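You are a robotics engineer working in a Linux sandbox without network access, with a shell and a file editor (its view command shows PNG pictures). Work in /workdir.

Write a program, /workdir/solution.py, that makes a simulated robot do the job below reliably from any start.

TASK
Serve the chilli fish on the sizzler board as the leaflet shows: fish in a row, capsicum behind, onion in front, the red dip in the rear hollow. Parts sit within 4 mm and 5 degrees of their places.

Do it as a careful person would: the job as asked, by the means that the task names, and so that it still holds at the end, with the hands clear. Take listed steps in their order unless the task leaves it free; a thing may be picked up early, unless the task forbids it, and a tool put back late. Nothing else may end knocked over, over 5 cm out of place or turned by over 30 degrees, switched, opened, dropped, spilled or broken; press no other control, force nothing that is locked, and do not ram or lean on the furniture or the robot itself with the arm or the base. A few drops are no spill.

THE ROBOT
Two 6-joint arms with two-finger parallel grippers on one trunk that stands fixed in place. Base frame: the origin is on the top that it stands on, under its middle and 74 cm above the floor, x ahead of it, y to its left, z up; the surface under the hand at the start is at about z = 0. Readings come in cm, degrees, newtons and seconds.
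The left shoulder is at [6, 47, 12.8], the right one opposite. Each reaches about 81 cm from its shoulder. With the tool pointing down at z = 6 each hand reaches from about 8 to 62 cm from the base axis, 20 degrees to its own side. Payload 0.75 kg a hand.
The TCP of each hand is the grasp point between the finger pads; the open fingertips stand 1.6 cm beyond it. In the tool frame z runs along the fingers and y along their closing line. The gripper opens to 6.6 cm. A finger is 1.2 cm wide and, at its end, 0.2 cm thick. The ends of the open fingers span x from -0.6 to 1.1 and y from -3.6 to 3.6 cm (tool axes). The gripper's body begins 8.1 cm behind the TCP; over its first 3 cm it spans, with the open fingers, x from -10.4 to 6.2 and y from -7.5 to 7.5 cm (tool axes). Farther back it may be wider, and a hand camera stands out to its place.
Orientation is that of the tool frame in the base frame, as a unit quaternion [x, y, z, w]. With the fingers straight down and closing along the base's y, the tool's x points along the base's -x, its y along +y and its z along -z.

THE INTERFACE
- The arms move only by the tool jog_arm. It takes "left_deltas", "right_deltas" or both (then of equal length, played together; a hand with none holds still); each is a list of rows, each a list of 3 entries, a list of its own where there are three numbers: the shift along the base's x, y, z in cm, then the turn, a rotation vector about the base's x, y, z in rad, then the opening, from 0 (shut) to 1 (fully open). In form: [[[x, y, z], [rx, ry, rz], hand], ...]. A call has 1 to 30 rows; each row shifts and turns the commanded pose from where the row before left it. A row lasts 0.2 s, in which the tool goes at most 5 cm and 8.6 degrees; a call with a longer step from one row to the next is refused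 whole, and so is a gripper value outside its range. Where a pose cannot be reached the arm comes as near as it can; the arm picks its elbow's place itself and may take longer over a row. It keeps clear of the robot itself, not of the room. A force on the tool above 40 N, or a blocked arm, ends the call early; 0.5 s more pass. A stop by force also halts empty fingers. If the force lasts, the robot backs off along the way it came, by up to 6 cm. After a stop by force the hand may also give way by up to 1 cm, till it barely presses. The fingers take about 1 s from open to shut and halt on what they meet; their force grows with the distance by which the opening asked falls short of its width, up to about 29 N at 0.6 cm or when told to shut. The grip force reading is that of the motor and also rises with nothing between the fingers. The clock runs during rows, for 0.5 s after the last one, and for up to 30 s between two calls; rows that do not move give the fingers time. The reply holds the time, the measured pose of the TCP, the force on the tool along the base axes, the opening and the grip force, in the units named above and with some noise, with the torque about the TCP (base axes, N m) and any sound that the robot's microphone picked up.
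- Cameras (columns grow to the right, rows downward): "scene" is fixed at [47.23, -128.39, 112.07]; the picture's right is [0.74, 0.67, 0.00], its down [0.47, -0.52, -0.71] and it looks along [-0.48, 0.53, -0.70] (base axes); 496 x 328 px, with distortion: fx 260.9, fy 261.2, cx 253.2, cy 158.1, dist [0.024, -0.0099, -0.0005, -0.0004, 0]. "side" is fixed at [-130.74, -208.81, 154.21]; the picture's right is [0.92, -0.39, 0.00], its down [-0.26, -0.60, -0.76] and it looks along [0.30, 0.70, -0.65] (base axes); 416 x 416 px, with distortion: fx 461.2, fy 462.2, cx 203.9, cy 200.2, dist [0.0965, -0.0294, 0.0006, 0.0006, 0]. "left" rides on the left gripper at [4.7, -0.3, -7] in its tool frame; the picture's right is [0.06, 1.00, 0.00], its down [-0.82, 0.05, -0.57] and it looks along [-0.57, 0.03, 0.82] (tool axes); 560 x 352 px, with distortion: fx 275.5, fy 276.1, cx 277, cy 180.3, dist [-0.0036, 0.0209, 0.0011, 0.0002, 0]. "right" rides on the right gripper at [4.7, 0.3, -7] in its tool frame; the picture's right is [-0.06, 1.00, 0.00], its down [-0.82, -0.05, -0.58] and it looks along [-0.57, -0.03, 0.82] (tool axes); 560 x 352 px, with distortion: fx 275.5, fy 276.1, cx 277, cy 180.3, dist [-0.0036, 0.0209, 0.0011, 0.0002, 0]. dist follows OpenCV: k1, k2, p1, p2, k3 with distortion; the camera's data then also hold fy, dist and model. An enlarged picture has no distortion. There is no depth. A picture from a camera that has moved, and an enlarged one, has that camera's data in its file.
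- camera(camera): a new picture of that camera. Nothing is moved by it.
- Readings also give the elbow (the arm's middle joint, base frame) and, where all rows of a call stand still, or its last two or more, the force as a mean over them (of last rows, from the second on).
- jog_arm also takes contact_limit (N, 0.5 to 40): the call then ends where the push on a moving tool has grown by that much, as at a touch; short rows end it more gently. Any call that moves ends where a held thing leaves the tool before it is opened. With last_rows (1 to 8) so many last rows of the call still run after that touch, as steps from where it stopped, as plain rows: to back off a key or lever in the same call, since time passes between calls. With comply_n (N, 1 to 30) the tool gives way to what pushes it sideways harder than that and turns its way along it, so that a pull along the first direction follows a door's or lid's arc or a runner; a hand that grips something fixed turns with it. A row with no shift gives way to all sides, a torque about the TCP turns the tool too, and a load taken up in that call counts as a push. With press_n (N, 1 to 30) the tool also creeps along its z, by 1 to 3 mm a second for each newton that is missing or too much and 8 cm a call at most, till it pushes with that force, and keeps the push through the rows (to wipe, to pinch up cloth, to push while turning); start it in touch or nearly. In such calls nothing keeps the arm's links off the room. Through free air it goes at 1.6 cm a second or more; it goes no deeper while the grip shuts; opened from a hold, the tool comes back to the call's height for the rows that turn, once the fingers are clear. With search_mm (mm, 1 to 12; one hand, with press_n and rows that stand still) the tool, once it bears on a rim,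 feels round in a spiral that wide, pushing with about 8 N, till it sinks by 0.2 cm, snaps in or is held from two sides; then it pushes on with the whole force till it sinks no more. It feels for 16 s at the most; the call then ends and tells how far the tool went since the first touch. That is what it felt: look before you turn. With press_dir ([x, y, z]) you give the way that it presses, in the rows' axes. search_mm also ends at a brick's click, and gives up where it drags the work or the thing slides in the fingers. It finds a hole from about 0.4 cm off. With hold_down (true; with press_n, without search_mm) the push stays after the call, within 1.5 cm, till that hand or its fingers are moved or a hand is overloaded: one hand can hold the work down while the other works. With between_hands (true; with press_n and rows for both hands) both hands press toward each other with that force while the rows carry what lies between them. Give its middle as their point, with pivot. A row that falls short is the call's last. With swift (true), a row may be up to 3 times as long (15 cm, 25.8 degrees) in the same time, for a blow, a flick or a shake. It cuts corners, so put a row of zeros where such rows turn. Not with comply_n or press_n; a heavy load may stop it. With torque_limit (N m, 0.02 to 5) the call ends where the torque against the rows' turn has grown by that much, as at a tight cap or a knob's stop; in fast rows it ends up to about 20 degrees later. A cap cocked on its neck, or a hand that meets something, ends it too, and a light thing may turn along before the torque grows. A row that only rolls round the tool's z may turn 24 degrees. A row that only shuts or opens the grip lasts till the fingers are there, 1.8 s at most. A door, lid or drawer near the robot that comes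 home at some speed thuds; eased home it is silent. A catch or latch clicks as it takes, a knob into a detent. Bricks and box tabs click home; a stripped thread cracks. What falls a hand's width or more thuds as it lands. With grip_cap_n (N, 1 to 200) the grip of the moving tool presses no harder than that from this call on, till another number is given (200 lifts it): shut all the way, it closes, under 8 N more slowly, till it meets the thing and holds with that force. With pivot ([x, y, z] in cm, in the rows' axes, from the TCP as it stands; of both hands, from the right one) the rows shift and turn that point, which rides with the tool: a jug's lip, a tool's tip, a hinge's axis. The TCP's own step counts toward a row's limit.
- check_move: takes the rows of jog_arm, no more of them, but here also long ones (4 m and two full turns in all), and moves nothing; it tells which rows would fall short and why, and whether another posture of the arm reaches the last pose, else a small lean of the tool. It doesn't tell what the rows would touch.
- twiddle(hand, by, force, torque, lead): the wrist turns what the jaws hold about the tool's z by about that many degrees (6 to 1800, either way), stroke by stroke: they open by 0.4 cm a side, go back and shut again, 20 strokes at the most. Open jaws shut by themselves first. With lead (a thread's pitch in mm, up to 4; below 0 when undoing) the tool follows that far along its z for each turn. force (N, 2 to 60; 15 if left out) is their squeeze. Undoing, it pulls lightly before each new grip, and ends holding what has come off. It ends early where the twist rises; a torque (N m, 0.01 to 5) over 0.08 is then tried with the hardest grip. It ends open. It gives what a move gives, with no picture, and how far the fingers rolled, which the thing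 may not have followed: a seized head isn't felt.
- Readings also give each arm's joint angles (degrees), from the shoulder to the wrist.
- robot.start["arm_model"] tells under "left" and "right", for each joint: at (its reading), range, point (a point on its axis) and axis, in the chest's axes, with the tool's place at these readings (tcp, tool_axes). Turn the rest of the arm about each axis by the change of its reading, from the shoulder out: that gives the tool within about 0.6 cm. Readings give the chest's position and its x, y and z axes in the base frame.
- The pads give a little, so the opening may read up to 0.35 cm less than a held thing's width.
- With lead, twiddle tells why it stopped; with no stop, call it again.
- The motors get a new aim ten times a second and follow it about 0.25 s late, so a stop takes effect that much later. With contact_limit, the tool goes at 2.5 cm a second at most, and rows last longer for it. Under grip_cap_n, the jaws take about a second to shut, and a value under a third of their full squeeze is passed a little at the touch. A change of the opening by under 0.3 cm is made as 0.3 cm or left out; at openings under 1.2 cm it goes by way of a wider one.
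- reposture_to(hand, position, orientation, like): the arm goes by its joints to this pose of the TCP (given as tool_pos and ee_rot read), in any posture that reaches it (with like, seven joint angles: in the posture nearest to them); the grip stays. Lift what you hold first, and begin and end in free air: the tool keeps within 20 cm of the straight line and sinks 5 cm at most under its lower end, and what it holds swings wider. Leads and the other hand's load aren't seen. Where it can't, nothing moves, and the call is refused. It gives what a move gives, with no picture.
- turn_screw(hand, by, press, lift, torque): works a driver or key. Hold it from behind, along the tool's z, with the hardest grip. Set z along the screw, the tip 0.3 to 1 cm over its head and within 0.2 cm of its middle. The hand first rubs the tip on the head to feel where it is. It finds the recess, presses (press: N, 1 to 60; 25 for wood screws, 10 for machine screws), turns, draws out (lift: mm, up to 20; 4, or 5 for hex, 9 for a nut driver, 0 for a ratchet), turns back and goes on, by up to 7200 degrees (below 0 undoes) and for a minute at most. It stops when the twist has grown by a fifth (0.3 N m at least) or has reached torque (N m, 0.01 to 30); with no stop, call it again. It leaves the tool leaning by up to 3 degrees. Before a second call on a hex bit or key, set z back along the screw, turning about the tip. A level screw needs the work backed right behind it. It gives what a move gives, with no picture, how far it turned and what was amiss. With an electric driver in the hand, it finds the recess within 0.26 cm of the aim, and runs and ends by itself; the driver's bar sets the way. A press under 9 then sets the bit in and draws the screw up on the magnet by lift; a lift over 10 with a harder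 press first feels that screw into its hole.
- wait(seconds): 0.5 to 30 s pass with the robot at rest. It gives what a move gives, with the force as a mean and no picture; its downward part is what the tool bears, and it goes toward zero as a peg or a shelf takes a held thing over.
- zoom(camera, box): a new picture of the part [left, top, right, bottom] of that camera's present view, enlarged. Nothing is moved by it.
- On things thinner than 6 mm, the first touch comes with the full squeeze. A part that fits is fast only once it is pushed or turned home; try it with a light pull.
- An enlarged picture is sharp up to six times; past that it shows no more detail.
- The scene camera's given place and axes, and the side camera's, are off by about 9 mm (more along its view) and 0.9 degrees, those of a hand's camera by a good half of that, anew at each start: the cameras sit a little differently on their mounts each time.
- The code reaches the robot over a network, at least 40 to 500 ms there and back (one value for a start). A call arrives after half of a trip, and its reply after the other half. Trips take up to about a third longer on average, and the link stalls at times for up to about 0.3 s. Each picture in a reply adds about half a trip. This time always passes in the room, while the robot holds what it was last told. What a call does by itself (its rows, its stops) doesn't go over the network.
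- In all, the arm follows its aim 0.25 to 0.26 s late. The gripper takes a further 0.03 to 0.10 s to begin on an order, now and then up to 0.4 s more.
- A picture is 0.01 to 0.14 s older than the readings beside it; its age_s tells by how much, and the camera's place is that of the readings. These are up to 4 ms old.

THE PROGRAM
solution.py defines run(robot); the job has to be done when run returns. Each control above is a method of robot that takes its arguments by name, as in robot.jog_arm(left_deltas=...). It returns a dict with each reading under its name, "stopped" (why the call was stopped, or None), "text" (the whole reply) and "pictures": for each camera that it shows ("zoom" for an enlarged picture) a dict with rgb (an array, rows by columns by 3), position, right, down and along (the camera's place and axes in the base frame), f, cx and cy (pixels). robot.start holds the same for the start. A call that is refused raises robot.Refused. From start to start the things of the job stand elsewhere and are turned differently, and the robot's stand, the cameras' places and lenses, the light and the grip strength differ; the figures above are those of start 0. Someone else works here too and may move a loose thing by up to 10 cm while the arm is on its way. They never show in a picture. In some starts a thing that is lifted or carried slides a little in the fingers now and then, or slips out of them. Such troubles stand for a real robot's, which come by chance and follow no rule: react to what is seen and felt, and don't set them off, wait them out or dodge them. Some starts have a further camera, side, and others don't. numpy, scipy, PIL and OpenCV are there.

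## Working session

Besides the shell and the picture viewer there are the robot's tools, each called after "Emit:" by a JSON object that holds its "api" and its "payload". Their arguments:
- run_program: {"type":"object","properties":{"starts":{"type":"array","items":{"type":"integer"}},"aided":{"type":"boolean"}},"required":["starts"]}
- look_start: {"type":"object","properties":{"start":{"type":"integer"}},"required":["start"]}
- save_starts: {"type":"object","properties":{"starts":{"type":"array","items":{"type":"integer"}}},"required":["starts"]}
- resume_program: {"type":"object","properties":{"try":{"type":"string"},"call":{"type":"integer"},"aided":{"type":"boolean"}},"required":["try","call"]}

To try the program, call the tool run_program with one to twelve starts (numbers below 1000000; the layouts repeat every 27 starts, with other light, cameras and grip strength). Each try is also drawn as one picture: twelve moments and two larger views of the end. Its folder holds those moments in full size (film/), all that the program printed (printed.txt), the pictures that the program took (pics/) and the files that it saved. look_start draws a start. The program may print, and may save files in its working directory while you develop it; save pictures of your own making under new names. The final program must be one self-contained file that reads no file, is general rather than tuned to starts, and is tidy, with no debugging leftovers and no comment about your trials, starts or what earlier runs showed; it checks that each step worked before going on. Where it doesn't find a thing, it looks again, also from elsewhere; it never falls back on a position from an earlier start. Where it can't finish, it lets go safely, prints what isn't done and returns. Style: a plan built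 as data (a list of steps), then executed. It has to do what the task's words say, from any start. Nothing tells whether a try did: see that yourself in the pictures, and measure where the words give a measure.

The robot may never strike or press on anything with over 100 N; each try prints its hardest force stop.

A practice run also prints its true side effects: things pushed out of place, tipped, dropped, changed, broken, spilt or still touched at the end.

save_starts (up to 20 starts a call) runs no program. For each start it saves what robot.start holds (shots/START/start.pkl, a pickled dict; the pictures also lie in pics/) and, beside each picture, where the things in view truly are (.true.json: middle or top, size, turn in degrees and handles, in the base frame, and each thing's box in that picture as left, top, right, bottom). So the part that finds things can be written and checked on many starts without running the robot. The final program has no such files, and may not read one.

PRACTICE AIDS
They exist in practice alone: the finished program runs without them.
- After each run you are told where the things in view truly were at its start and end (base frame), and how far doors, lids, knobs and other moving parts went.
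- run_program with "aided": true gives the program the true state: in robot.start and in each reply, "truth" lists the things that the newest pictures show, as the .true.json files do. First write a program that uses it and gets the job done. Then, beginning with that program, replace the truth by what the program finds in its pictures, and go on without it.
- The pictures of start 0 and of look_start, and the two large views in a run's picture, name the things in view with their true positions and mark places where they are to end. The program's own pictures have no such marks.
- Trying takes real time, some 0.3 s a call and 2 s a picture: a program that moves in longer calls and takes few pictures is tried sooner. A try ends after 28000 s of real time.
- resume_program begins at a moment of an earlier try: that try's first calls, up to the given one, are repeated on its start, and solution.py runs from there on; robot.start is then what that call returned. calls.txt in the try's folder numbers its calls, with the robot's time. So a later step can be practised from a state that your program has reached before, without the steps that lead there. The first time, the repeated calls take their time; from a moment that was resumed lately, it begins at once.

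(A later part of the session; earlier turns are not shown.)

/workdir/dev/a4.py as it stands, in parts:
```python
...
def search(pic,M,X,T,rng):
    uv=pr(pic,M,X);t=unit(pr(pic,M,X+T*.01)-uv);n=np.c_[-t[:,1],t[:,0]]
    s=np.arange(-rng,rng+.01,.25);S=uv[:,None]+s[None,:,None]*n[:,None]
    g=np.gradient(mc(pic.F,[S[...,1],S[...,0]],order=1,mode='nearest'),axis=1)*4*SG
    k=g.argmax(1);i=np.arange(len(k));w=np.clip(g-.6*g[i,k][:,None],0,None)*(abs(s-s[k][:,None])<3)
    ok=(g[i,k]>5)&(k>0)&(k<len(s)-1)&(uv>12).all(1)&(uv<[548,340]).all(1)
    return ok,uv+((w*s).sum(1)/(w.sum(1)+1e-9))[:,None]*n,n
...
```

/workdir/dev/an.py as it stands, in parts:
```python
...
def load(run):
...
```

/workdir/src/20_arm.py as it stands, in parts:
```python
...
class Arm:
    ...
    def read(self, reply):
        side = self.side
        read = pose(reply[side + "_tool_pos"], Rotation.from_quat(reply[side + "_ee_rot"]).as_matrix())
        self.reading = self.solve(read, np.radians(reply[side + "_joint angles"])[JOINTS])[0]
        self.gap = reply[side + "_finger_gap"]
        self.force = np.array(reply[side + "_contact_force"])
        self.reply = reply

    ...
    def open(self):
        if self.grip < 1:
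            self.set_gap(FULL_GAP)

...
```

```bash
cd /workdir && cat dev/lg.py; python3 dev/lg.py 021 30 812 828 | cut -c1-200; grep -n "pic 8[012][0-9]" runs/021_start30/notes.txt | cut -c1-60 | head -20
```

```text
"""lg.py RUN START FROM TO : calls"""
import pickle,sys,numpy as np
np.set_printoptions(precision=2,suppress=True,linewidth=200)
L=pickle.load(open('/workdir/runs/%s_start%s/log.pkl'%tuple(sys.argv[1:3]),'rb'))
for i in range(int(sys.argv[3]),int(sys.argv[4])+1):
    e=L[i];kw=e['kw'];o=e['out']
    if e['call']!='jog_arm': print(i,e['call'],kw);continue
    h='left' if 'left_deltas' in kw else 'right';R=kw[h+'_deltas']
    print(i,h[0],len(R),np.sum([r[0] for r in R],0),'g%.2f'%R[-1][2],'->',np.array(o[h+'_tool_pos']),np.array(o[h+'_joint angles'])[[0,1,3,5]],'F',np.array(o[h+'_contact_force']),o[h+'_finger_gap'],o[h+'_finger_force'],(o['stopped'] or '')[:60])
812 camera {'camera': 'left'}
813 l 22 [6.25 9.71 0.51] g0.00 -> [34.56  7.14  6.99] [54.7 29.2 78.5 70.5] F [ 3.7 -4.1 -0.4] 3.67 6.9 
814 camera {'camera': 'left'}
815 l 5 [ 0.04  0.09 -0.  ] g0.00 -> [34.65  7.24  6.91] [54.5 28.9 79.2 69.7] F [ 3.9 -4.  -0.2] 3.67 7.3 
816 camera {'camera': 'left'}
817 l 7 [-0.12  0.14 -4.35] g0.00 -> [34.64  7.34  4.44] [54.3 30.4 81.6 65.7] F [ 0.4 -0.4  1.8] 3.67 6.4 
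818 l 5 [ 0.05 -0.42  0.31] g0.00 -> [34.68  7.23  4.38] [54.5 30.9 81.  66.2] F [-3.3  3.6  0.8] 3.67 6.7 
819 camera {'camera': 'left'}
820 l 6 [-0.26  0.23 -0.7 ] g0.00 -> [34.54  7.23  3.94] [54.6 30.9 81.8 65.2] F [ 0.6 -0.1  0.5] 3.67 7.2 
821 l 6 [ 0.1   0.03 -0.35] g0.00 -> [34.56  7.2   3.65] [54.6 31.2 81.8 64.8] F [ 0.4 -0.5  3.2] 3.67 6.9 
822 l 3 [0 0 0] g0.77 -> [34.67  7.33  3.73] [54.5 31.1 81.8 65. ] F [0.7 2.3 7.6] 5.03 0.1 
823 l 6 [ 0.26 -0.37  5.1 ] g0.77 -> [34.69  7.2   6.57] [54.5 29.  79.7 68.7] F [-0.6  1.3 -2.4] 5.07 0.1 
824 l 2 [-0.02  0.03  0.67] g0.77 -> [34.68  7.26  7.17] [54.5 28.5 79.3 69.6] F [-0.8  1.3 -1.9] 5.07 0.1 
825 l 4 [-2.51 -0.32  1.08] g0.77 -> [32.38  6.64  8.84] [62.4 21.4 89.3 60.1] F [ 2.2 -3.2  0.2] 5.07 0.0 
826 l 3 [0 0 0] g1.00 -> [32.35  6.66  8.82] [62.5 21.4 89.4 60.1] F [ 2.5 -3.6  0.1] 6.57 0.1 
827 camera {'camera': 'left'}
828 l 13 [ 3.74 28.86 -1.57] g1.00 -> [35.86 35.22  8.35] [ 30.3  -6.1 128.1  49. ] F [ 2.  -1.9  0.1] 6.57 0.2 
639:   measure onion 0.99 38 0.02 [28.66 -0.92  2.01] 32.8 T
644:   home onion 0.95 38 0.04 [28.64 -0.98  2.05] 32.9 TRUE
647:   home onion 0.96 38 0.05 [28.65 -0.92  2.07] 32.8 TRUE
650:   home onion 0.95 38 0.05 [28.65 -0.91  2.07] 32.8 TRUE
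653:   feel 0.93 27 0.08 [ 0.02 -0.08 -0.03  0.42  0.33  0.2
654:   feel 0.88 27 0.08 [-0.06 -0.01  0.02  0.15 -0.18  0.7
657:   feel 0.89 27 0.08 [-0.07 -0.01  0.    0.1  -0.12  0.6
660:   feel 0.95 27 0.08 [-0.05 -0.02  0.03  0.14  0.47  0.2
665:   measure onion 0.95 38 0.02 [34.4   8.33  1.93] -88.0 
668:   measure soy dip 0.85 51 0.01 [36.68 37.56  0.39] 20.0
```

```bash
cd /workdir && cat > dev/z8.py <<'EOF'
"""puts into the dish: heights, forces, dish motion"""
import pickle,sys,glob,re,numpy as np
np.set_printoptions(precision=2,suppress=True,linewidth=200)
def arr(l): return [np.array(x.split(),float) for x in re.findall(r'\[([^\]]*)\]',l)]
R=[]
for run in sorted(sum([glob.glob('/workdir/runs/%s*'%p) for p in sys.argv[1:]],[])):
    L=pickle.load(open(run+'/log.pkl','rb'));N=open(run+'/notes.txt').read().split('\n')
    pic=0;what=''
    for k,l in enumerate(N):
        if l.startswith('CHECK'): what=l.split()[1]
        if l.startswith('LEG'): leg=l;end=arr(l)[2];tip=float(re.search(r'tip (\S+)',l).group(1));feels=[]
        m=re.search(r'pic (\d+)',l)
        if m: pic=int(m.group(1))
        if l.startswith('  at'): at=arr(l)
        if l.startswith('   feel'): feels.append(arr(l)[0])
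        if l.startswith('  set') and abs(end[2]-1.9)<.02 and what in('capsicum','onion','fish'):
            st=arr(l);i=pic+1
            def g(e): return e['kw'].get('left_deltas',e['kw'].get('right_deltas'))[-1][2]
            while L[i]['call']!='jog_arm' or g(L[i])==0: i+=1
            h='left' if 'left_deltas' in L[i]['kw'] else 'right'
            def dish(j):
                for e in L[j::-1]:
                    for t in e['out'].get('truth') or []:
                        if 'dish' in t['name']: return np.array(t['centre'][:2])
            a,b=L[i-1]['out'],L[i]['out']
            R.append((what,tip,at[0][2],at[1][2],feels[-1][2],st[0][2],a[h+'_contact_force'][2],b[h+'_contact_force'][2],b[h+'_tool_pos'][2]-a[h+'_tool_pos'][2],np.linalg.norm(dish(i-1)-dish(pic)),np.linalg.norm(dish(i)-dish(i-1)),np.linalg.norm(dish(i+1)-dish(i)),run[-2:],i))
for w in ('fish','capsicum','onion'):
    print(w,'tip atz atF feelz setz F0 F1 dz | before open after')
    X=[r for r in R if r[0]==w]
    A=np.array([r[1:12] for r in X]);print(len(A),'mean',A.mean(0),'\n   sd',A.std(0))
    for r in X:
        if max(r[9:12])>.05 or r[7]>5: print('  ',np.array(r[1:12]),r[12:])
EOF
python3 dev/z8.py 020 021
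```

```text
fish tip atz atF feelz setz F0 F1 dz | before open after
166 mean [ 0.71  0.04  1.01 -0.07 -0.06  1.85  0.79 -0.1   0.    0.    0.  ] 
   sd [0.39 0.09 0.88 0.1  0.16 2.14 1.28 0.13 0.   0.02 0.  ]
   [ 0.4   0.11  1.1   0.05 -0.04  3.2  10.1  -0.11  0.    0.1   0.  ] ('39', 170)
   [ 0.4   0.05  1.    0.02 -0.11  0.3   5.2  -0.09  0.    0.    0.  ] ('39', 238)
   [ 0.4   0.1   0.9  -0.02  0.06  1.5   3.2  -0.06  0.    0.14  0.  ] ('41', 201)
   [ 0.4  -0.02  1.5  -0.05 -0.06  3.6   5.9  -0.43  0.    0.    0.  ] ('49', 1980)
   [ 1.55  0.1   1.4   0.2  -0.2   5.9   1.7  -0.57  0.    0.1   0.  ] ('49', 2013)
capsicum tip atz atF feelz setz F0 F1 dz | before open after
60 mean [ 0.42  0.05  1.19 -0.03 -0.05  2.42  1.7  -0.06  0.    0.02  0.  ] 
   sd [0.3  0.1  1.76 0.21 0.1  2.34 2.32 0.08 0.   0.04 0.  ]
   [ 0.25  0.2   5.8   0.05 -0.04  1.3   2.2  -0.03  0.    0.1   0.  ] ('38', 456)
   [ 0.35 -0.1   1.2   0.05  0.01  4.   -0.6   0.01  0.    0.1   0.  ] ('38', 550)
   [0.25 0.08 0.9  0.05 0.11 3.3  4.6  0.06 0.   0.1  0.  ] ('45', 582)
   [ 0.25  0.1   0.8   0.04 -0.08  2.3   8.4  -0.03  0.    0.1   0.  ] ('45', 680)
   [ 0.25  0.05  1.5  -0.06  0.    1.4   6.1  -0.01  0.    0.    0.  ] ('30', 450)
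   [ 0.35  0.2   0.4   0.23 -0.16  2.3   6.6  -0.02  0.    0.1   0.  ] ('30', 607)
   [ 0.35  0.07  0.    0.31 -0.23  4.3   5.1  -0.16  0.    0.    0.  ] ('30', 634)
   [ 0.35  0.15  7.    0.3  -0.38  8.   -1.    0.02  0.    0.1   0.  ] ('32', 628)
   [ 0.25  0.24  1.9   0.06 -0.02  5.9   9.5   0.01  0.    0.1   0.  ] ('42', 498)
   [ 0.25  0.25  0.9   0.   -0.04  4.2   9.2  -0.02  0.    0.2   0.  ] ('49', 507)
   [ 0.25  0.    0.1   0.08 -0.07  6.5   4.1  -0.16  0.    0.14  0.  ] ('49', 567)
onion tip atz atF feelz setz F0 F1 dz | before open after
64 mean [ 0.4   0.04  1.28  0.01 -0.08  2.76  1.68 -0.05  0.    0.02  0.  ] 
   sd [0.29 0.1  1.35 0.05 0.09 2.4  2.31 0.07 0.01 0.05 0.  ]
   [ 0.35 -0.07  1.9   0.05 -0.27  6.4   5.8  -0.09  0.    0.    0.  ] ('35', 532)
   [ 0.25  0.2   4.9   0.03 -0.07  6.1   3.    0.03  0.1   0.    0.  ] ('38', 737)
   [ 0.35 -0.09  4.8  -0.02 -0.05  7.7   0.3   0.    0.    0.1   0.  ] ('44', 677)
   [ 0.25  0.03  0.7  -0.08 -0.08  0.6   5.6  -0.22  0.    0.1   0.  ] ('45', 804)
   [ 0.25  0.13  1.5   0.03 -0.06  3.2   7.6   0.08  0.    0.3   0.  ] ('30', 822)
   [ 0.35 -0.1   4.    0.02 -0.17  2.1   7.8  -0.1   0.    0.    0.  ] ('32', 727)
   [ 0.25  0.03 -0.3   0.1  -0.18  5.6   2.3   0.01  0.    0.1   0.  ] ('41', 622)
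   [ 0.35 -0.06  2.7   0.08 -0.15  4.    3.5  -0.03  0.    0.14  0.  ] ('46', 583)
   [ 0.25  0.09  0.5   0.   -0.12  7.7   7.8   0.01  0.    0.1   0.  ] ('49', 685)
   [ 0.25  0.08  1.6   0.1  -0.11  1.1   8.   -0.08  0.    0.    0.  ] ('50', 596)
   [ 0.25  0.15 -0.1   0.01  0.    2.3   8.4  -0.02  0.    0.14  0.  ] ('61', 670)
```

```bash
cd /workdir && cat > dev/z9.py <<'EOF'
import sys,glob,re,numpy as np
np.set_printoptions(precision=2,suppress=True,linewidth=200)
R={}
for run in sorted(sum([glob.glob('/workdir/runs/%s*'%p) for p in sys.argv[1:]],[])):
    for k,l in enumerate(open(run+'/notes.txt')):
        m=re.match(r'   measure (\D+) (\S+) (\d+) (\S+) \[([^\]]*)\].*TRUE-est \[([^\]]*)\] yaw (\S+) tilt (\S+) pic (\d+)',l)
        if m:
            p=np.array(m.group(5).split(),float);d=np.array(m.group(6).split(),float)
            if np.hypot(*d[:2])>1.5: continue
            R.setdefault(m.group(1),[]).append((float(m.group(2)),int(m.group(3)),p[2],float(m.group(8)),np.hypot(*d[:2]),run[-11:],k+1))
for w,X in R.items():
    A=np.array([x[:5] for x in X])
    for nm,sel in (('tray',A[:,2]<1),('high',A[:,2]>=1)):
        U=A[sel&(A[:,3]<6)]
        if len(U): print(w,nm,len(U),'share pct',np.percentile(U[:,0],[0,1,3,10,25,50]))
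    print('   tilted',[(x[0],int(x[3]),round(x[2],1),x[5][-2:]) for x in X if x[3]>=6][:60])
EOF
python3 dev/z9.py 019 020 021
```

```text
dish tray 26 share pct [0.98 0.98 0.99 0.99 0.99 0.99]
dish high 142 share pct [0.5  0.61 0.65 0.97 0.99 0.99]
   tilted []
fish tray 153 share pct [0.08 0.82 0.85 0.88 0.9  0.91]
fish high 524 share pct [0.51 0.77 0.82 0.85 0.87 0.89]
   tilted [(0.5, 87, np.float64(0.4), 't2'), (0.62, 168, np.float64(0.5), 't2'), (0.49, 87, np.float64(0.3), 't2'), (0.64, 31, np.float64(2.0), '30'), (0.53, 31, np.float64(1.9), '30'), (0.61, 31, np.float64(1.9), '30'), (0.61, 31, np.float64(2.0), '30'), (0.54, 31, np.float64(1.9), '30'), (0.57, 31, np.float64(1.9), '30'), (0.58, 31, np.float64(1.9), '30'), (0.51, 31, np.float64(1.9), '30'), (0.56, 31, np.float64(1.9), '30'), (0.3, 66, np.float64(1.8), '49'), (0.54, 140, np.float64(1.9), '49'), (0.27, 151, np.float64(2.0), '49'), (0.49, 87, np.float64(0.3), '49'), (0.6, 32, np.float64(2.0), '49'), (0.61, 32, np.float64(1.9), '49'), (0.6, 32, np.float64(1.9), '49'), (0.57, 32, np.float64(1.9), '49'), (0.56, 32, np.float64(1.9), '49'), (0.64, 32, np.float64(1.9), '49'), (0.52, 74, np.float64(1.9), '49'), (0.36, 74, np.float64(1.9), '49'), (0.42, 74, np.float64(1.9), '49'), (0.47, 31, np.float64(1.9), '49'), (0.46, 74, np.float64(1.9), '49'), (0.6, 79, np.float64(1.9), '49'), (0.55, 79, np.float64(1.9), '49'), (0.54, 79, np.float64(1.9), '49'), (0.51, 79, np.float64(1.9), '49'), (0.46, 79, np.float64(1.9), '49'), (0.43, 79, np.float64(1.9), '49'), (0.54, 79, np.float64(1.8), '49'), (0.57, 41, np.float64(2.0), '49'), (0.56, 41, np.float64(1.9), '49'), (0.59, 41, np.float64(1.9), '49'), (0.56, 41, np.float64(1.9), '49'), (0.54, 33, np.float64(2.0), '49'), (0.46, 33, np.float64(2.0), '49'), (0.57, 33, np.float64(2.0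), '49'), (0.58, 32, np.float64(2.0), '49'), (0.55, 32, np.float64(1.9), '49'), (0.54, 32, np.float64(1.9), '49'), (0.56, 32, np.float64(1.9), '49'), (0.55, 32, np.float64(1.9), '49'), (0.6, 32, np.float64(1.9), '49'), (0.57, 32, np.float64(1.9), '49'), (0.54, 30, np.float64(1.9), '49'), (0.53, 27, np.float64(1.9), '49'), (0.44, 51, np.float64(1.9), '49'), (0.58, 33, np.float64(2.0), '49'), (0.54, 33, np.float64(1.9), '49'), (0.53, 33, np.float64(1.9), '49'), (0.56, 31, np.float64(2.0), '49'), (0.58, 31, np.float64(1.9), '49'), (0.55, 31, np.float64(1.9), '49'), (0.59, 27, np.float64(2.0), '49'), (0.58, 27, np.float64(2.0), '49'), (0.62, 27, np.float64(1.9), '49')]
capsicum tray 54 share pct [0.91 0.92 0.93 0.94 0.95 0.96]
capsicum high 215 share pct [0.83 0.86 0.88 0.92 0.94 0.96]
   tilted [(0.27, 90, np.float64(0.4), '10'), (0.59, 171, np.float64(0.4), '10'), (0.14, 90, np.float64(0.4), '10'), (0.26, 90, np.float64(0.4), '10'), (0.31, 90, np.float64(0.4), '10'), (0.31, 90, np.float64(0.4), '10'), (0.59, 90, np.float64(0.4), '10')]
onion tray 58 share pct [0.96 0.96 0.96 0.97 0.97 0.98]
onion high 266 share pct [0.11 0.52 0.59 0.92 0.94 0.96]
   tilted []
soy dip tray 31 share pct [0.59 0.62 0.69 0.78 0.86 0.92]
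soy dip high 112 share pct [0.31 0.33 0.86 0.95 0.96 0.98]
   tilted []
chilli dip tray 31 share pct [0.89 0.9  0.91 0.96 0.97 0.98]
chilli dip high 87 share pct [0.9  0.94 0.96 0.96 0.97 0.98]
   tilted []
spoon tray 35 share pct [0.56 0.56 0.57 0.6  0.89 0.96]
spoon high 107 share pct [0.66 0.67 0.68 0.7  0.75 0.79]
   tilted []
lime tray 32 share pct [0.65 0.65 0.66 0.72 0.93 0.96]
lime high 75 share pct [0.49 0.5  0.5  0.53 0.69 0.96]
   tilted []
```

```bash
cd /workdir && grep -nE "measure (onion|fish|capsicum) 0\.([0-6]|7[0-8])" runs/019*/notes.txt runs/02*/notes.txt | grep -E "tilt [0-5] " | sed -E 's/ +/ /g;s/\[ /[/g;s/ \]/]/g;s/runs.//;s/.notes.txt//' | cut -c1-160 | head -50; grep -nE "measure lime 0\.[0-7]" runs/02*/notes.txt | sed -E 's/ +/ /g;s/\[ /[/g;s/ \]/]/g;s/runs.//;s/.notes.txt//' | cut -c1-160 | head -50
```

```text
019_start10:349: measure fish 0.08 48 0.20 [27.13 -27.33 0.4] -19.5 TRUE-est [0.31 -1.28 -0.03] yaw 0.9 tilt 0 pic 457
019_start21:267: measure fish 0.09 43 0.06 [34.42 -30.42 0.41] -42.1 TRUE-est [-7.49 -0.35 -0.04] yaw 1.3 tilt 0 pic 349
020_start33:520: measure onion 0.65 20 0.05 [31.1 6.41 1.86] 94.6 TRUE-est [-0.03 0.22 0.09] yaw 169.3 tilt 0 pic 723
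020_start33:557: measure onion 0.57 38 0.02 [31.07 6.67 1.83] -95.3 TRUE-est [0.01 -0.03 0.12] yaw -0.9 tilt 0 pic 784
020_start33:560: measure onion 0.59 38 0.02 [31.07 6.69 1.84] -95.1 TRUE-est [0.02 -0.04 0.11] yaw -1.1 tilt 0 pic 791
020_start33:562: measure onion 0.60 38 0.02 [31.07 6.69 1.84] -95.2 TRUE-est [0.01 -0.05 0.11] yaw -1.0 tilt 0 pic 793
020_start33:704: measure onion 0.65 20 0.05 [31.12 6.47 1.87] 94.4 TRUE-est [-0.04 0.18 0.08] yaw 169.5 tilt 0 pic 1005
020_start33:740: measure onion 0.68 20 0.04 [31.1 6.57 1.87] 95.1 TRUE-est [-0.02 0.07 0.08] yaw 168.7 tilt 0 pic 1065
020_start33:778: measure onion 0.11 35 0.23 [31.09 6.71 1.85] -96.1 TRUE-est [-0.01 -0.08 0.1] yaw -0.1 tilt 0 pic 1124
020_start33:818: measure onion 0.58 38 0.02 [31.02 6.69 1.83] -95.2 TRUE-est [0.06 -0.05 0.12] yaw -1.0 tilt 2 pic 1185
020_start33:821: measure onion 0.30 32 0.11 [30.98 6.72 1.86] -97.9 TRUE-est [0.1 -0.08 0.09] yaw 1.7 tilt 2 pic 1191
020_start33:823: measure onion 0.56 38 0.02 [31.01 6.69 1.83] -94.8 TRUE-est [0.07 -0.05 0.12] yaw -1.4 tilt 2 pic 1193
020_start33:935: measure onion 0.57 21 0.06 [31.05 6.62 1.85] 95.2 TRUE-est [0.04 0.02 0.1] yaw 168.7 tilt 2 pic 1353
020_start33:974: measure onion 0.67 36 0.11 [30.94 6.7 1.8] -94.0 TRUE-est [0.14 -0.05 0.15] yaw -2.2 tilt 2 pic 1412
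020_start33:1012: measure onion 0.63 20 0.10 [31.05 6.7 1.88] 93.6 TRUE-est [0.04 -0.07 0.07] yaw 170.2 tilt 2 pic 1473
020_start33:1015: measure onion 0.44 9 0.14 [30.92 6.72 1.89] -97.7 TRUE-est [0.17 -0.08 0.06] yaw 1.6 tilt 2 pic 1479
020_start33:1017: measure onion 0.58 13 0.13 [31.1 6.63 1.83] -94.6 TRUE-est [-0.01 0. 0.12] yaw -1.6 tilt 0 pic 1481
020_start39:254: measure fish 0.05 48 0.28 [26.8 -26.79 0.4] 14.3 TRUE-est [-1.11 -5.08 -0.02] yaw 6.4 tilt 0 pic 313
020_start39:375: measure fish 0.77 57 0.03 [39.17 4.69 1.91] 0.7 TRUE-est [-0.15 -0.02 -0.04] yaw 1.0 tilt 0 pic 489
020_start43:180: measure fish 0.04 44 0.59 [26.13 -36.42 0.4] -21.8 TRUE-est [7.21 6.3 -0.02] yaw 10.1 tilt 0 pic 245
020_start44:208: measure fish 0.78 53 0.03 [30.15 -1.87 2.06] -23.9 TRUE-est [0.04 -0.04 -0.08] yaw 0.7 tilt 0 pic 259
020_start45:364: measure capsicum 0.00 38 0.60 [42.46 -27.25 0.4] 13.2 TRUE-est [-5.44 2.18 0.05] yaw -9.8 tilt 0 pic 496
021_start30:103: measure fish 0.78 47 0.02 [28.31 -1.14 2.] 62.8 TRUE-est [0.14 0.07 -0.02] yaw 0.4 tilt 0 pic 144
021_start30:215: measure fish 0.74 48 0.02 [28.42 -1.01 2.01] 62.5 TRUE-est [0.13 0.04 -0.04] yaw -0.3 tilt 0 pic 272
021_start30:247: measure fish 0.16 47 0.03 [34.18 -15.69 0.39] 30.3 TRUE-est [-3.88 -5.94 -0.01] yaw 3.0 tilt 0 pic 307
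021_start32:102: measure fish 0.02 46 0.60 [36.16 -21.07 0.4] 10.4 TRUE-est [2.7 -1.69 -0.02] yaw -2.0 tilt 0 pic 164
021_start49:182: measure fish 0.75 55 0.03 [27.16 -0.48 2.03] -32.1 TRUE-est [0.07 0.06 -0.06] yaw -0.1 tilt 0 pic 238
021_start49:259: measure fish 0.77 56 0.03 [27.24 -0.48 2.02] -30.6 TRUE-est [0.09 0.06 -0.05] yaw -0.6 tilt 0 pic 330
021_start49:288: measure fish 0.00 44 0.60 [27.7 -27.88 0.4] 14.5 TRUE-est [5.89 0.65 -0.03] yaw -2.7 tilt 0 pic 361
021_start49:857: measure fish 0.56 14 0.08 [38.44 21.14 1.9] -3.0 TRUE-est [0.08 -0.16 -0.03] yaw 1.8 tilt 0 pic 1036
021_start49:859: measure fish 0.51 14 0.12 [38.44 21.21 1.85] -5.3 TRUE-est [0.09 -0.23 0.03] yaw 4.1 tilt 0 pic 1038
021_start49:861: measure fish 0.51 12 0.06 [38.43 21.14 1.85] -2.6 TRUE-est [0.1 -0.16 0.03] yaw 1.3 tilt 0 pic 1040
021_start50:242: measure fish 0.00 45 0.60 [27.64 -29.22 0.4] 15.5 TRUE-est [3.06 -5.91 -0.03] yaw 26.3 tilt 0 pic 309
021_start61:178: measure fish 0.00 45 0.60 [26.96 -34.73 0.4] 14.9 TRUE-est [-0.86 -3.68 -0.03] yaw -0.2 tilt 0 pic 289
021_start61:761: measure fish 0.00 45 0.60 [38.98 11.24 1.85] -3.1 TRUE-est [4.51 -1.04 0.02] yaw 8.7 tilt 0 pic 1010
021_start49:2178: measure lime 0.42 23 0.03 [35.68 20.07 1.83] -0.0 TRUE-est [-7.5 -25.55 -0.43] yaw 72.7 tilt 1 pic 2780
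021_start49:2208: measure lime 0.53 35 0.04 [34.81 21.03 1.86] 0.0 TRUE-est [-6.64 -26.5 -0.46] yaw 72.7 tilt 1 pic 2840
021_start49:2240: measure lime 0.44 30 0.02 [41.75 19.66 1.93] 0.0 TRUE-est [-13.57 -25.14 -0.53] yaw 72.7 tilt 1 pic 2900
021_start49:2272: measure lime 0.47 23 0.03 [35.8 20.25 1.84] -0.0 TRUE-est [-7.62 -25.72 -0.44] yaw 72.7 tilt 1 pic 2960
021_start49:2302: measure lime 0.51 23 0.03 [35.78 20.22 1.82] -0.0 TRUE-est [-7.61 -25.69 -0.42] yaw 72.7 tilt 1 pic 3020
021_start49:2332: measure lime 0.55 33 0.03 [35.42 21.17 1.86] 0.0 TRUE-est [-7.24 -26.64 -0.46] yaw 72.8 tilt 1 pic 3081
021_start49:2362: measure lime 0.55 34 0.03 [34.77 21.09 1.89] 0.0 TRUE-est [-6.59 -26.57 -0.49] yaw 72.7 tilt 1 pic 3142
021_start49:2392: measure lime 0.36 18 0.08 [34.38 20.73 1.84] 0.0 TRUE-est [-6.22 -26.2 -0.44] yaw 72.8 tilt 1 pic 3202
021_start49:2424: measure lime 0.37 34 0.09 [34.46 20.62 1.81] -0.0 TRUE-est [-6.28 -26.08 -0.41] yaw 72.7 tilt 1 pic 3262
021_start49:2456: measure lime 0.36 19 0.09 [36.58 21.33 1.81] -0.0 TRUE-est [-8.41 -26.81 -0.41] yaw 72.8 tilt 1 pic 3322
```

```bash
cd /workdir && sed -n 2040,2200p runs/021_start49/notes.txt | grep -nE "lime|TROUBLE|SURVEY" | sed -E 's/ +/ /g;s/\[ /[/g;s/ \]/]/g' | cut -c1-170 | head -50
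```

```text
139: measure lime 0.42 23 0.03 [35.68 20.07 1.83] -0.0 TRUE-est [-7.5 -25.55 -0.43] yaw 72.7 tilt 1 pic 2780
140:TROUBLE lime the lime is not where it was
150:keep lime [0.4]
151:find lime 0.60 [34.4 12.] 0.17
152:find lime 0.58 [34.8 20.4] 0.40
```

```bash
cd /workdir && grep -nE "lime" runs/021_start49/notes.txt | sed -E 's/ +/ /g;s/\[ /[/g;s/ \]/]/g' | cut -c1-130 | awk -F: '$1>560 && $1<2260' | head -90; ls runs/021_start49/pics | wc -l
```

```text
703: measure lime 0.97 49 0.01 [29.3 33.98 0.43] -13.3 TRUE-est [0.05 0.12 -0.03] yaw -76.0 tilt 0 pic 846
704:CHECK lime 0 39.08 78.0 t=1367 far
706: home lime 0.94 49 0.02 [29.25 34.2 0.42] -13.3 TRUE-est [0.1 -0.1 -0.02] yaw -76.0 tilt 0 pic 848
707: home lime 0.94 49 0.02 [29.29 33.97 0.39] -13.3 TRUE-est [0.07 0.13 0.01] yaw -76.0 tilt 0 pic 851
708: home lime 0.93 49 0.02 [29.34 34. 0.37] -13.3 TRUE-est [0.02 0.1 0.03] yaw -76.0 tilt 0 pic 853
727: measure lime 0.96 49 0.01 [27.61 -5.14 1.53] 148.7 TRUE-est [0.04 0.02 -0.13] yaw -76.0 tilt 0 pic 874
728:CHECK lime 1 0.17 -120.0 t=1419 (0.1 -0.1 0.0|0|0)
783:keep lime [0.49]
784:find lime 0.66 [38. 20.4] 0.18
785:find lime 0.58 [38. 4.8] 0.25
803:keep lime [0.25]
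804:find lime 0.64 [38. 20.8] 0.18
805:find lime 0.57 [28. -5.2] 0.25
921:keep lime [0.19]
922:find lime 0.65 [34.4 20.4] 0.32
923:find lime 0.58 [40.8 19.2] 0.22
940:keep lime [0.]
941:find lime 0.60 [34.4 20.4] 0.33
942:find lime 0.58 [40.8 19.2] 0.15
976:keep lime [0.33]
977:find lime 0.63 [34.4 20.4] 0.33
978:find lime 0.60 [38. 4.8] 0.21
999:keep lime [0.33]
1000:find lime 0.59 [34.4 20.4] 0.33
1001:find lime 0.56 [28. -5.2] 0.24
1262:keep lime [0.33]
1263:find lime 0.64 [34.4 20.4] 0.33
1264:find lime 0.60 [41.2 19.2] 0.19
1281:keep lime [0.34]
1282:find lime 0.61 [34.8 20.4] 0.35
1283:find lime 0.59 [41.2 19.2] 0.21
1315:keep lime [0.33]
1316:find lime 0.70 [34.8 20.4] 0.33
1317:find lime 0.61 [34. 12.8] 0.19
1332:keep lime [0.35]
1333:find lime 0.67 [34.8 20.4] 0.35
1334:find lime 0.59 [41.2 19.2] 0.24
1453:keep lime [0.33]
1454:find lime 0.70 [34.8 20.4] 0.33
1455:find lime 0.60 [41.2 19.6] 0.33
1470:keep lime [0.34]
1471:find lime 0.67 [34.8 20.] 0.35
1472:find lime 0.59 [41.2 19.6] 0.23
1645:keep lime [0.33]
1646:find lime 0.68 [34.8 20.4] 0.33
1647:find lime 0.60 [33.6 8.8] 0.29
1657:keep lime [0.33]
1658:find lime 0.67 [34.8 20.] 0.33
1659:find lime 0.59 [41.2 19.6] 0.24
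1817:keep lime [0.33]
1818:find lime 0.68 [34.8 20.4] 0.33
1819:find lime 0.59 [34. 9.6] 0.26
1829:keep lime [0.34]
1830:find lime 0.66 [34.8 20.] 0.34
1831:find lime 0.58 [34. 9.6] 0.20
1863:keep lime [0.32]
1864:find lime 0.68 [34.8 20.4] 0.32
1865:find lime 0.60 [34. 9.6] 0.27
1875:keep lime [0.34]
1876:find lime 0.66 [34.8 20.] 0.34
1877:find lime 0.58 [34. 9.6] 0.21
1909:keep lime [0.32]
1910:find lime 0.69 [34.8 20.4] 0.32
1911:find lime 0.60 [34. 9.2] 0.21
1921:keep lime [0.35]
1922:find lime 0.67 [34.8 20.] 0.35
1923:find lime 0.57 [34. 9.2] 0.22
1956:keep lime [0.31]
1957:find lime 0.68 [34.8 20.] 0.31
1958:find lime 0.63 [33.6 8.4] 0.26
1975:keep lime [0.34]
1976:find lime 0.66 [34.8 20.] 0.34
1977:find lime 0.61 [34. 8.4] 0.21
2178: measure lime 0.42 23 0.03 [35.68 20.07 1.83] -0.0 TRUE-est [-7.5 -25.55 -0.43] yaw 72.7 tilt 1 pic 2780
2179:TROUBLE lime the lime is not where it was
2189:keep lime [0.4]
2190:find lime 0.60 [34.4 12.] 0.17
2191:find lime 0.58 [34.8 20.4] 0.40
2202:keep lime [0.43]
2203:find lime 0.56 [35.2 20.4] 0.42
2204:find lime 0.56 [34.8 14.4] 0.21
2208: measure lime 0.53 35 0.04 [34.81 21.03 1.86] 0.0 TRUE-est [-6.64 -26.5 -0.46] yaw 72.7 tilt 1 pic 2840
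2209: examine lime best 0.32 tilt 45 upright 0.00 [34.1 19.03 3.] TRUE-est [-6.59 -24.92 -1.27] yaw -15.0 tilt 1 pic 2844
2210:TROUBLE lime it cannot be made out how the lime lies
2220:keep lime [0.41]
2221:find lime 0.62 [34.4 11.6] 0.22
2222:find lime 0.59 [41.2 19.6] 0.32
2234:keep lime [0.42]
2235:find lime 0.56 [41.2 19.6] 0.25
2236:find lime 0.56 [35.2 20.4] 0.42
2424
```

```bash
cd /workdir && grep -E "^(keep|find) lime" runs/02*/notes.txt | grep -v start49 | sed -E 's/ +/ /g;s/\[ /[/g;s/ \]/]/g;s/runs.//;s/.notes.txt//' | awk -F: '{a[$1]=a[$1] " |" $2} END{for(k in a) print k, a[k]}' | sed 's/keep lime/k/g;s/find lime/f/g' | cut -c1-420 | sort; cat src/30_view.py
```

```text
020_start33  |k [] |f 0.93 [25.2 25.2] 0.94 |f 0.38 [26. 39.6] 0.15 |k [0.96] |k [0.89] |k [0.96] |k [0.95] |k [0.97] |k [0.95] |k [0.95] |k [0.94] |k [0.96] |k [0.95] |k [0.96] |k [0.95] |k [0.96] |k [0.95] |k [0.93] |k [0.91] |k [0.93] |k [0.93] |k [0.96] |k [0.93] |k [0.97] |k [0.95] |k [0.93] |k [0.91] |k [0.95] |k [0.93] |k [0.96] |k [0.93] |k [0.95] |k [0.93] |k [0.95] |k [0.93] |k [0.97] |k [0.94] |k [0.96] |k
020_start34  |k [] |f 0.93 [28. 25.2] 0.95 |f 0.41 [29.2 38.8] 0.16 |k [0.92] |k [0.94] |k [0.92] |k [0.93]
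020_start35  |k [] |f 0.95 [23.2 29.2] 0.91 |f 0.39 [26. 42.] 0.18 |k [0.94] |k [0.92]
020_start36  |k [] |f 0.89 [28.4 35.6] 0.93 |f 0.46 [31.6 43.6] 0.23 |k [0.95] |k [0.96] |k [0.94] |k [0.94]
020_start38  |k [] |f 0.89 [30. 36.4] 0.95 |f 0.44 [44. 51.6] 0.16 |k [0.93]
020_start39  |k [] |f 0.93 [30.8 38.4] 0.74 |f 0.49 [32.8 52.] 0.09 |k [0.86] |k [0.86] |k [0.77] |k [0.81]
020_start43  |k [] |f 0.90 [28.8 28.8] 0.84 |f 0.40 [29.6 42.] 0.18 |k [0.89] |k [0.88] |k [0.86]
020_start44  |k [] |f 0.92 [30.8 36.4] 0.86 |f 0.46 [32.4 45.6] 0.15 |k [0.92] |k [0.9]
020_start45  |k [] |f 0.86 [29.2 36.] 0.80 |f 0.42 [44.8 49.2] 0.11 |k [0.84] |k [0.8] |k [0.81] |k [0.83] |k [0.82]
020_start51  |k [] |f 0.95 [28.4 38.8] 0.91 |f 0.45 [29.6 52.8] 0.08 |k [0.97] |k [1.02]
021_start30  |k [] |f 0.81 [27.6 38.] 0.93 |f 0.44 [29.2 46.4] 0.15 |k [0.94] |k [0.95] |k [0.92] |k [0.74]
021_start32  |k [] |f 0.92 [28.4 40.] 0.86 |f 0.56 [32. 53.6] 0.11 |k [0.95] |k [0.94] |k [0.93]
021_start40  |k [] |f 0.93 [22.4 28.4] 0.92 |f 0.40 [24.8 36.] 0.15 |k [0.89] |k [0.87] |k [0.85] |k [0.83]
021_start41  |k [] |f 0.94 [28.8 33.6] 0.76 |f 0.42 [30. 47.6] 0.15 |k [0.79]
021_start42  |k [] |f 0.92 [29.6 44.4] 0.92 |f 0.43 [30.8 58.] 0.10 |k [0.96]
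021_start46  |k [] |f 0.79 [28.8 28.8] 0.68 |f 0.41 [29.6 42.4] 0.19 |k [0.69] |f 0.76 [28.8 28.8] 0.70 |f 0.43 [34.4 16.] 0.28 |k [0.74]
021_start47  |k [] |f 0.59 [24.4 24.4] 0.69 |f 0.39 [24.4 37.6] 0.18 |k [0.67] |f 0.52 [24.4 24.4] 0.68 |f 0.44 [33.2 -4.4] 0.23 |k [0.65] |f 0.65 [29.2 10.4] 0.18 |f 0.63 [35.2 10.4] 0.21 |k [0.68] |f 0.65 [29.2 10.4] 0.19 |f 0.63 [35.2 10.4] 0.17
021_start50  |k [] |f 0.61 [30.4 44.] 0.25 |f 0.54 [29.6 31.2] 0.66 |k [0.66] |f 0.51 [40.8 15.6] 0.15 |f 0.51 [29.6 31.2] 0.66 |k [0.64] |f 0.61 [35.2 14.8] 0.18 |f 0.52 [34.4 10.8] 0.20 |k [0.78] |k [0.79] |k [0.68] |f 0.72 [27.2 -9.2] 0.67 |f 0.57 [34. 0.8] 0.33 |k [0.78] |k [0.73] |k [0.79] |k [0.81] |k [0.77]
021_start61  |k [] |f 0.94 [28. 25.2] 0.95 |f 0.42 [29.2 38.8] 0.09 |k [0.95] |k [0.95] |k [0.94] |k [0.95] |k [0.71] |k [0.73] |k [0.77] |k [0.71]
# ------------------------------------------------------------------ pictures

# One shut finger in the tool frame: up its outer edge, the tip's corners, up its inner edge.
FINGER = np.array([[1.595, 1.715, -2.027], [0.916, 0.1, 1.473], [0.916, 0, 1.473],
                   [-0.073, 0, 1.473], [-2.318, 0.626, -4.527]])
KNUCKLE = np.array([[2.3, 0.15, -3.85], [2.3, 9.0, -3.85], [0.5, 9.0, -5.5], [0.5, 0.15, -5.5]])


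def finger_points(points, gap, side):
    return (points + [0, gap / 2, 0]) * [1, side, 1]


def ramp(values, low, high):
    return np.clip((values - low) / (high - low), 0, 1)


def sample(image, pixels, outside=None):
    options = {"mode": "nearest"} if outside is None else {"cval": outside}
    return ndimage.map_coordinates(image, [pixels[..., 1], pixels[..., 0]], np.float32, order=1, **options)


class View:
    """A hand camera's picture without distortion, with the camera's place and colour maps."""

    def __init__(self, picture, arm):
        self.arm, self.gap = arm, arm.gap
        self.focal, self.centre = picture["f"], np.array([picture["cx"], picture["cy"]])
        lens = np.array([[self.focal, 0, self.centre[0]], [0, picture.get("fy", self.focal), self.centre[1]], [0, 0, 1]])
        ideal = lens.copy()
        ideal[1, 1] = self.focal
        self.size = picture["rgb"].shape[1::-1]
        maps = cv2.initUndistortRectifyMap(lens, np.array(picture.get("dist", [0] * 5), float), None, ideal,
                                           self.size, cv2.CV_32FC1)
        rgb = cv2.remap(np.ascontiguousarray(picture["rgb"]), *maps, cv2.INTER_LINEAR, borderMode=cv2.BORDER_REPLICATE)
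        self.pixels = rgb
        self.reading = arm.solve(camera_pose(picture) @ inverse(arm.given_mount), arm.reading)[0]
        self.maps = {}
        self.update()

    def update(self):
        """Takes up the arm's present calibration and drift."""
        self.tool = self.arm.drift @ self.arm.forward(self.reading + self.arm.bias)[0]
        self.frame = self.tool @ self.arm.mount
        mask = np.zeros(self.size[::-1], np.uint8)
        for side in (1, -1):
            edge = self.project(place(self.tool, finger_points(FINGER, self.gap, side)))
            outline = [edge[1] + 9 * (edge[0] - edge[1]), *edge[1:4], edge[3] + 9 * (edge[4] - edge[3])]
            cv2.fillPoly(mask, [np.int32(outline)], 1)
            cv2.fillPoly(mask, [np.int32(self.project(place(self.tool, finger_points(KNUCKLE, self.gap, side))))], 1)
        self.hidden = cv2.dilate(mask, np.ones((7, 7), np.uint8))

    @property
    def eye(self):
        return self.frame[:3, 3]

    def local(self, points):
        return (points - self.eye) @ self.frame[:3, :3]

    def project(self, points):
        local = self.local(points)
        return local[..., :2] / np.maximum(local[..., 2:], 0.5) * self.focal + self.centre

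    def ground(self, pixels, z):
        """Where the rays through pixels meet the level z."""
        flat_rays = (np.asarray(pixels, float) - self.centre) / self.focal
        rays = flat_rays @ self.frame[:3, :2].T + self.frame[:3, 2]
        return self.eye + rays * ((z - self.eye[2]) / np.minimum(rays[..., 2:], -0.02))

    def sees(self, points):
        return sample(self.hidden, self.project(points), 1) < 0.5

    def slope(self, points, normals):
        """How fast the pixels of points move along their normals as the points move."""
        local = self.local(points)
        depth = np.maximum(local[:, 2:], 0.5)
        rates = np.c_[normals, -(normals * local[:, :2]).sum(1, keepdims=True) / depth] * self.focal / depth
        return rates @ self.frame[:3, :3].T

    def normals(self, points, tangents):
        """Unit vectors in the picture across an edge: outward, for an outline that runs anticlockwise."""
        along = unit(self.project(points + 0.01 * tangents) - self.project(points))
        return np.c_[-along[:, 1], along[:, 0]]

    def colour(self, name):
        if name not in self.maps:
            self.maps = {name: np.float32(COLOURS[name](Tones(self)))}
        return self.maps[name]


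class Tones:
    """The ratios of a view's colours, which do not change with brightness."""

    def __init__(self, view):
        self.rgb, self.hidden = cv2.GaussianBlur(np.float32(view.pixels), (0, 0), 0.8), view.hidden
        red, green, blue = cv2.split(np.log(self.rgb + 8))
        self.warm = red - blue                                  # follows the colour of the light
        self.pink = red - green + 0.6 * (blue - green)          # hardly depends on it
        self.yellow = green - blue
        self.light = green


def wood_map(tones):
    """Warmer than the table top, which is what the palest part of a picture shows."""
    lit = (tones.hidden < 0.5) & (tones.light > np.log(50)) & (tones.light < np.log(245)) & (np.abs(tones.pink) < 0.2)
    pale = np.clip(np.percentile(tones.warm[lit], 12), 0.1, 0.5) if lit.sum() > 500 else 0.3
    return 1.5 * ramp(tones.warm, pale, pale + 0.8) * ramp(tones.pink, -0.3, -0.15)


def disc(size):
    return cv2.getStructuringElement(cv2.MORPH_ELLIPSE, (size, size))


def closed(field, size=9):
    """Fills the streaks that highlights cut into a colour."""
    return cv2.morphologyEx(field, cv2.MORPH_CLOSE, disc(size))


def hue_map(tones, weights, low):
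    """A weighted sum of red, green and blue, as a share of the most that is near."""
    field = tones.rgb @ np.float32(weights)
    most = cv2.blur(cv2.dilate(field, np.ones((31, 31), np.uint8)), (31, 31))
    return closed(ramp(field / np.maximum(most, 15), low, 0.85))


def deep_map(field):
    """Much lower than what lies round it."""
    return ramp(closed(field, 61) - field, 0.4, 0.8)


def steel_map(tones):
    """Darker than the table top, and less warm than wood."""
    return -1.2 * ramp(tones.warm, 0.45, 1.05) - np.log(tones.rgb[..., 0] + 8)


def grey_map(tones):
    """Less red than wood, whether it shines or not; a thin, bright rim counts most."""
    rim = cv2.morphologyEx(np.log(tones.rgb[..., 2] + 8), cv2.MORPH_TOPHAT, disc(7))
    grey = -3 * np.clip(tones.pink, -0.05, 0.3) - 1.2 * ramp(tones.warm, 0.3, 1.05)
    return grey + 0.8 * rim - 0.25 * np.log(tones.rgb[..., 0] + 8)


def tray_map(tones):
    """Less warm than what lies round it."""
    warm = np.clip(tones.warm, -0.1, 0.6)
    return ramp(cv2.GaussianBlur(warm, (0, 0), 12) - cv2.GaussianBlur(warm, (0, 0), 1.5), -0.025, 0.025)


def onion_map(tones):
    """More purple than the picture at large, as both the skin and the pale flesh are."""
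    lit = ramp(tones.rgb[..., 0], 45, 65) * (tones.hidden < 0.5)
    purple = cv2.GaussianBlur(0.6 * tones.pink - 0.44 * tones.yellow, (0, 0), 1.0)
    ground = np.clip(np.percentile(purple[lit > 0.5], 75), -0.08, 0.05) if (lit > 0.5).sum() > 500 else 0.0
    flesh = ramp(purple - ground, 0.02, 0.12) * lit * ramp(-tones.yellow, -0.3, -0.2)
    return closed(np.maximum(flesh, ramp(tones.pink, 0.35, 0.5) * ramp(-tones.yellow, -0.05, 0.05)), 5)


def band(values, low, high, soft=0.05):
    return ramp(values, low - soft, low + soft) * ramp(-values, -high - soft, -high + soft)


COLOURS = {
    # Maps that fall off sharply at a thing's edge.
    "wood": wood_map,
    "pale": lambda tones: ramp(-cv2.GaussianBlur(tones.warm, (0, 0), 1), -0.65, 0) * 5,
    "dark": lambda tones: ramp(-tones.rgb.max(2), -140, 0) * 1.5,
    "red": lambda tones: hue_map(tones, (1, -1.6, 0.6), -0.1),
    "purple": lambda tones: hue_map(tones, (0.6, -1.4, 0.8), 0.1),
    "green": lambda tones: hue_map(tones, (-1, 1, 0), 0.1),
    "bright red": lambda tones: ramp(tones.pink, 0.5, 0.95),
    "flesh": lambda tones: closed(tones.yellow, 7) * 2,
    "pith": lambda tones: np.log(tones.rgb[..., 2] + 8) * 1.5,
    "leaf": lambda tones: ramp(tones.rgb[..., 1], 0, 200) * 1.5 * ramp(-tones.pink, -0.15, 0.0),
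    "steel": steel_map,
    "grey": grey_map,
    "light": lambda tones: tones.light,
    # Maps that tell the kinds of things apart.
    "is wood": lambda tones: ramp(wood_map(tones), 0, 0.85),
    "is tray": tray_map,
    "is leaf": lambda tones: band(tones.pink, -0.7, -0.08, 0.03),
    "is fish": lambda tones: closed(ramp(tones.pink, 0.25, 0.35) * ramp(tones.yellow, 0.0, 0.1), 5),
    "is capsicum": lambda tones: closed(ramp(-tones.pink, 0.23, 0.42), 5),
    "is onion": onion_map,
    "is chilli": lambda tones: ramp(tones.pink, 0.7, 0.85) * ramp(tones.yellow, 0.0, 0.1),
    "is soy": lambda tones: deep_map(tones.light) * band(tones.pink, 0.1, 0.45),
    "is lime": lambda tones: closed(band(tones.pink, -1.0, -0.12, 0.03), 5),
    "is handle": lambda tones: deep_map(-steel_map(tones)) * band(tones.pink, -0.15, 0.15),
    "is cloth": lambda tones: ramp(tones.yellow, 0.6, 0.8) * band(tones.pink, -0.7, 0.2),
}


def find_edges(view, field, points, normals, reach, blocked=None):
    """Seeks where a map falls off along the normals. Gives which points are in view, which were found, and where."""
    pixels = view.project(points)
    steps = np.arange(-reach - 1, reach + 1.01, 0.5)
    lines = pixels[:, None] + steps[:, None] * normals[:, None]
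    covered = sample(view.hidden if blocked is None else blocked, lines, 1) > 0.05
    fall = -np.gradient(sample(field, lines), axis=1) * 2
    fall[ndimage.maximum_filter1d(covered, 3, axis=1)] = 0
    best = (fall * (1 - 0.5 * np.abs(steps) / (reach + 1))).argmax(1)
    rows = np.arange(len(best))
    peak = fall[rows, best]
    weights = np.clip(fall - 0.5 * peak[:, None], 0, None) * (np.abs(steps - steps[best, None]) < 3)
    shift = (weights * steps).sum(1) / (weights.sum(1) + 1e-9)
    near_cover = ndimage.maximum_filter1d(covered, 7, axis=1)
    visible = ~near_cover[:, len(steps) // 2]
    found = (peak > 0.06) & ~near_cover[rows, best] & (best > 0) & (best < len(steps) - 1)
    return visible, found, pixels + shift[:, None] * normals


def robust_step(jacobian, errors, scale, prior_errors, prior_sigma):
    """One Gauss-Newton step that discounts pixel errors beyond scale and keeps near a prior."""
    weights = 1 / (1 + (errors / scale) ** 2) / max(scale, 1.5) ** 2
    stiffness = 1 / np.asarray(prior_sigma, float) ** 2
    normal = jacobian.T @ (jacobian * weights[:, None]) + np.diag(stiffness)
    return -np.linalg.solve(normal, jacobian.T @ (weights * errors) + stiffness * prior_errors)
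```

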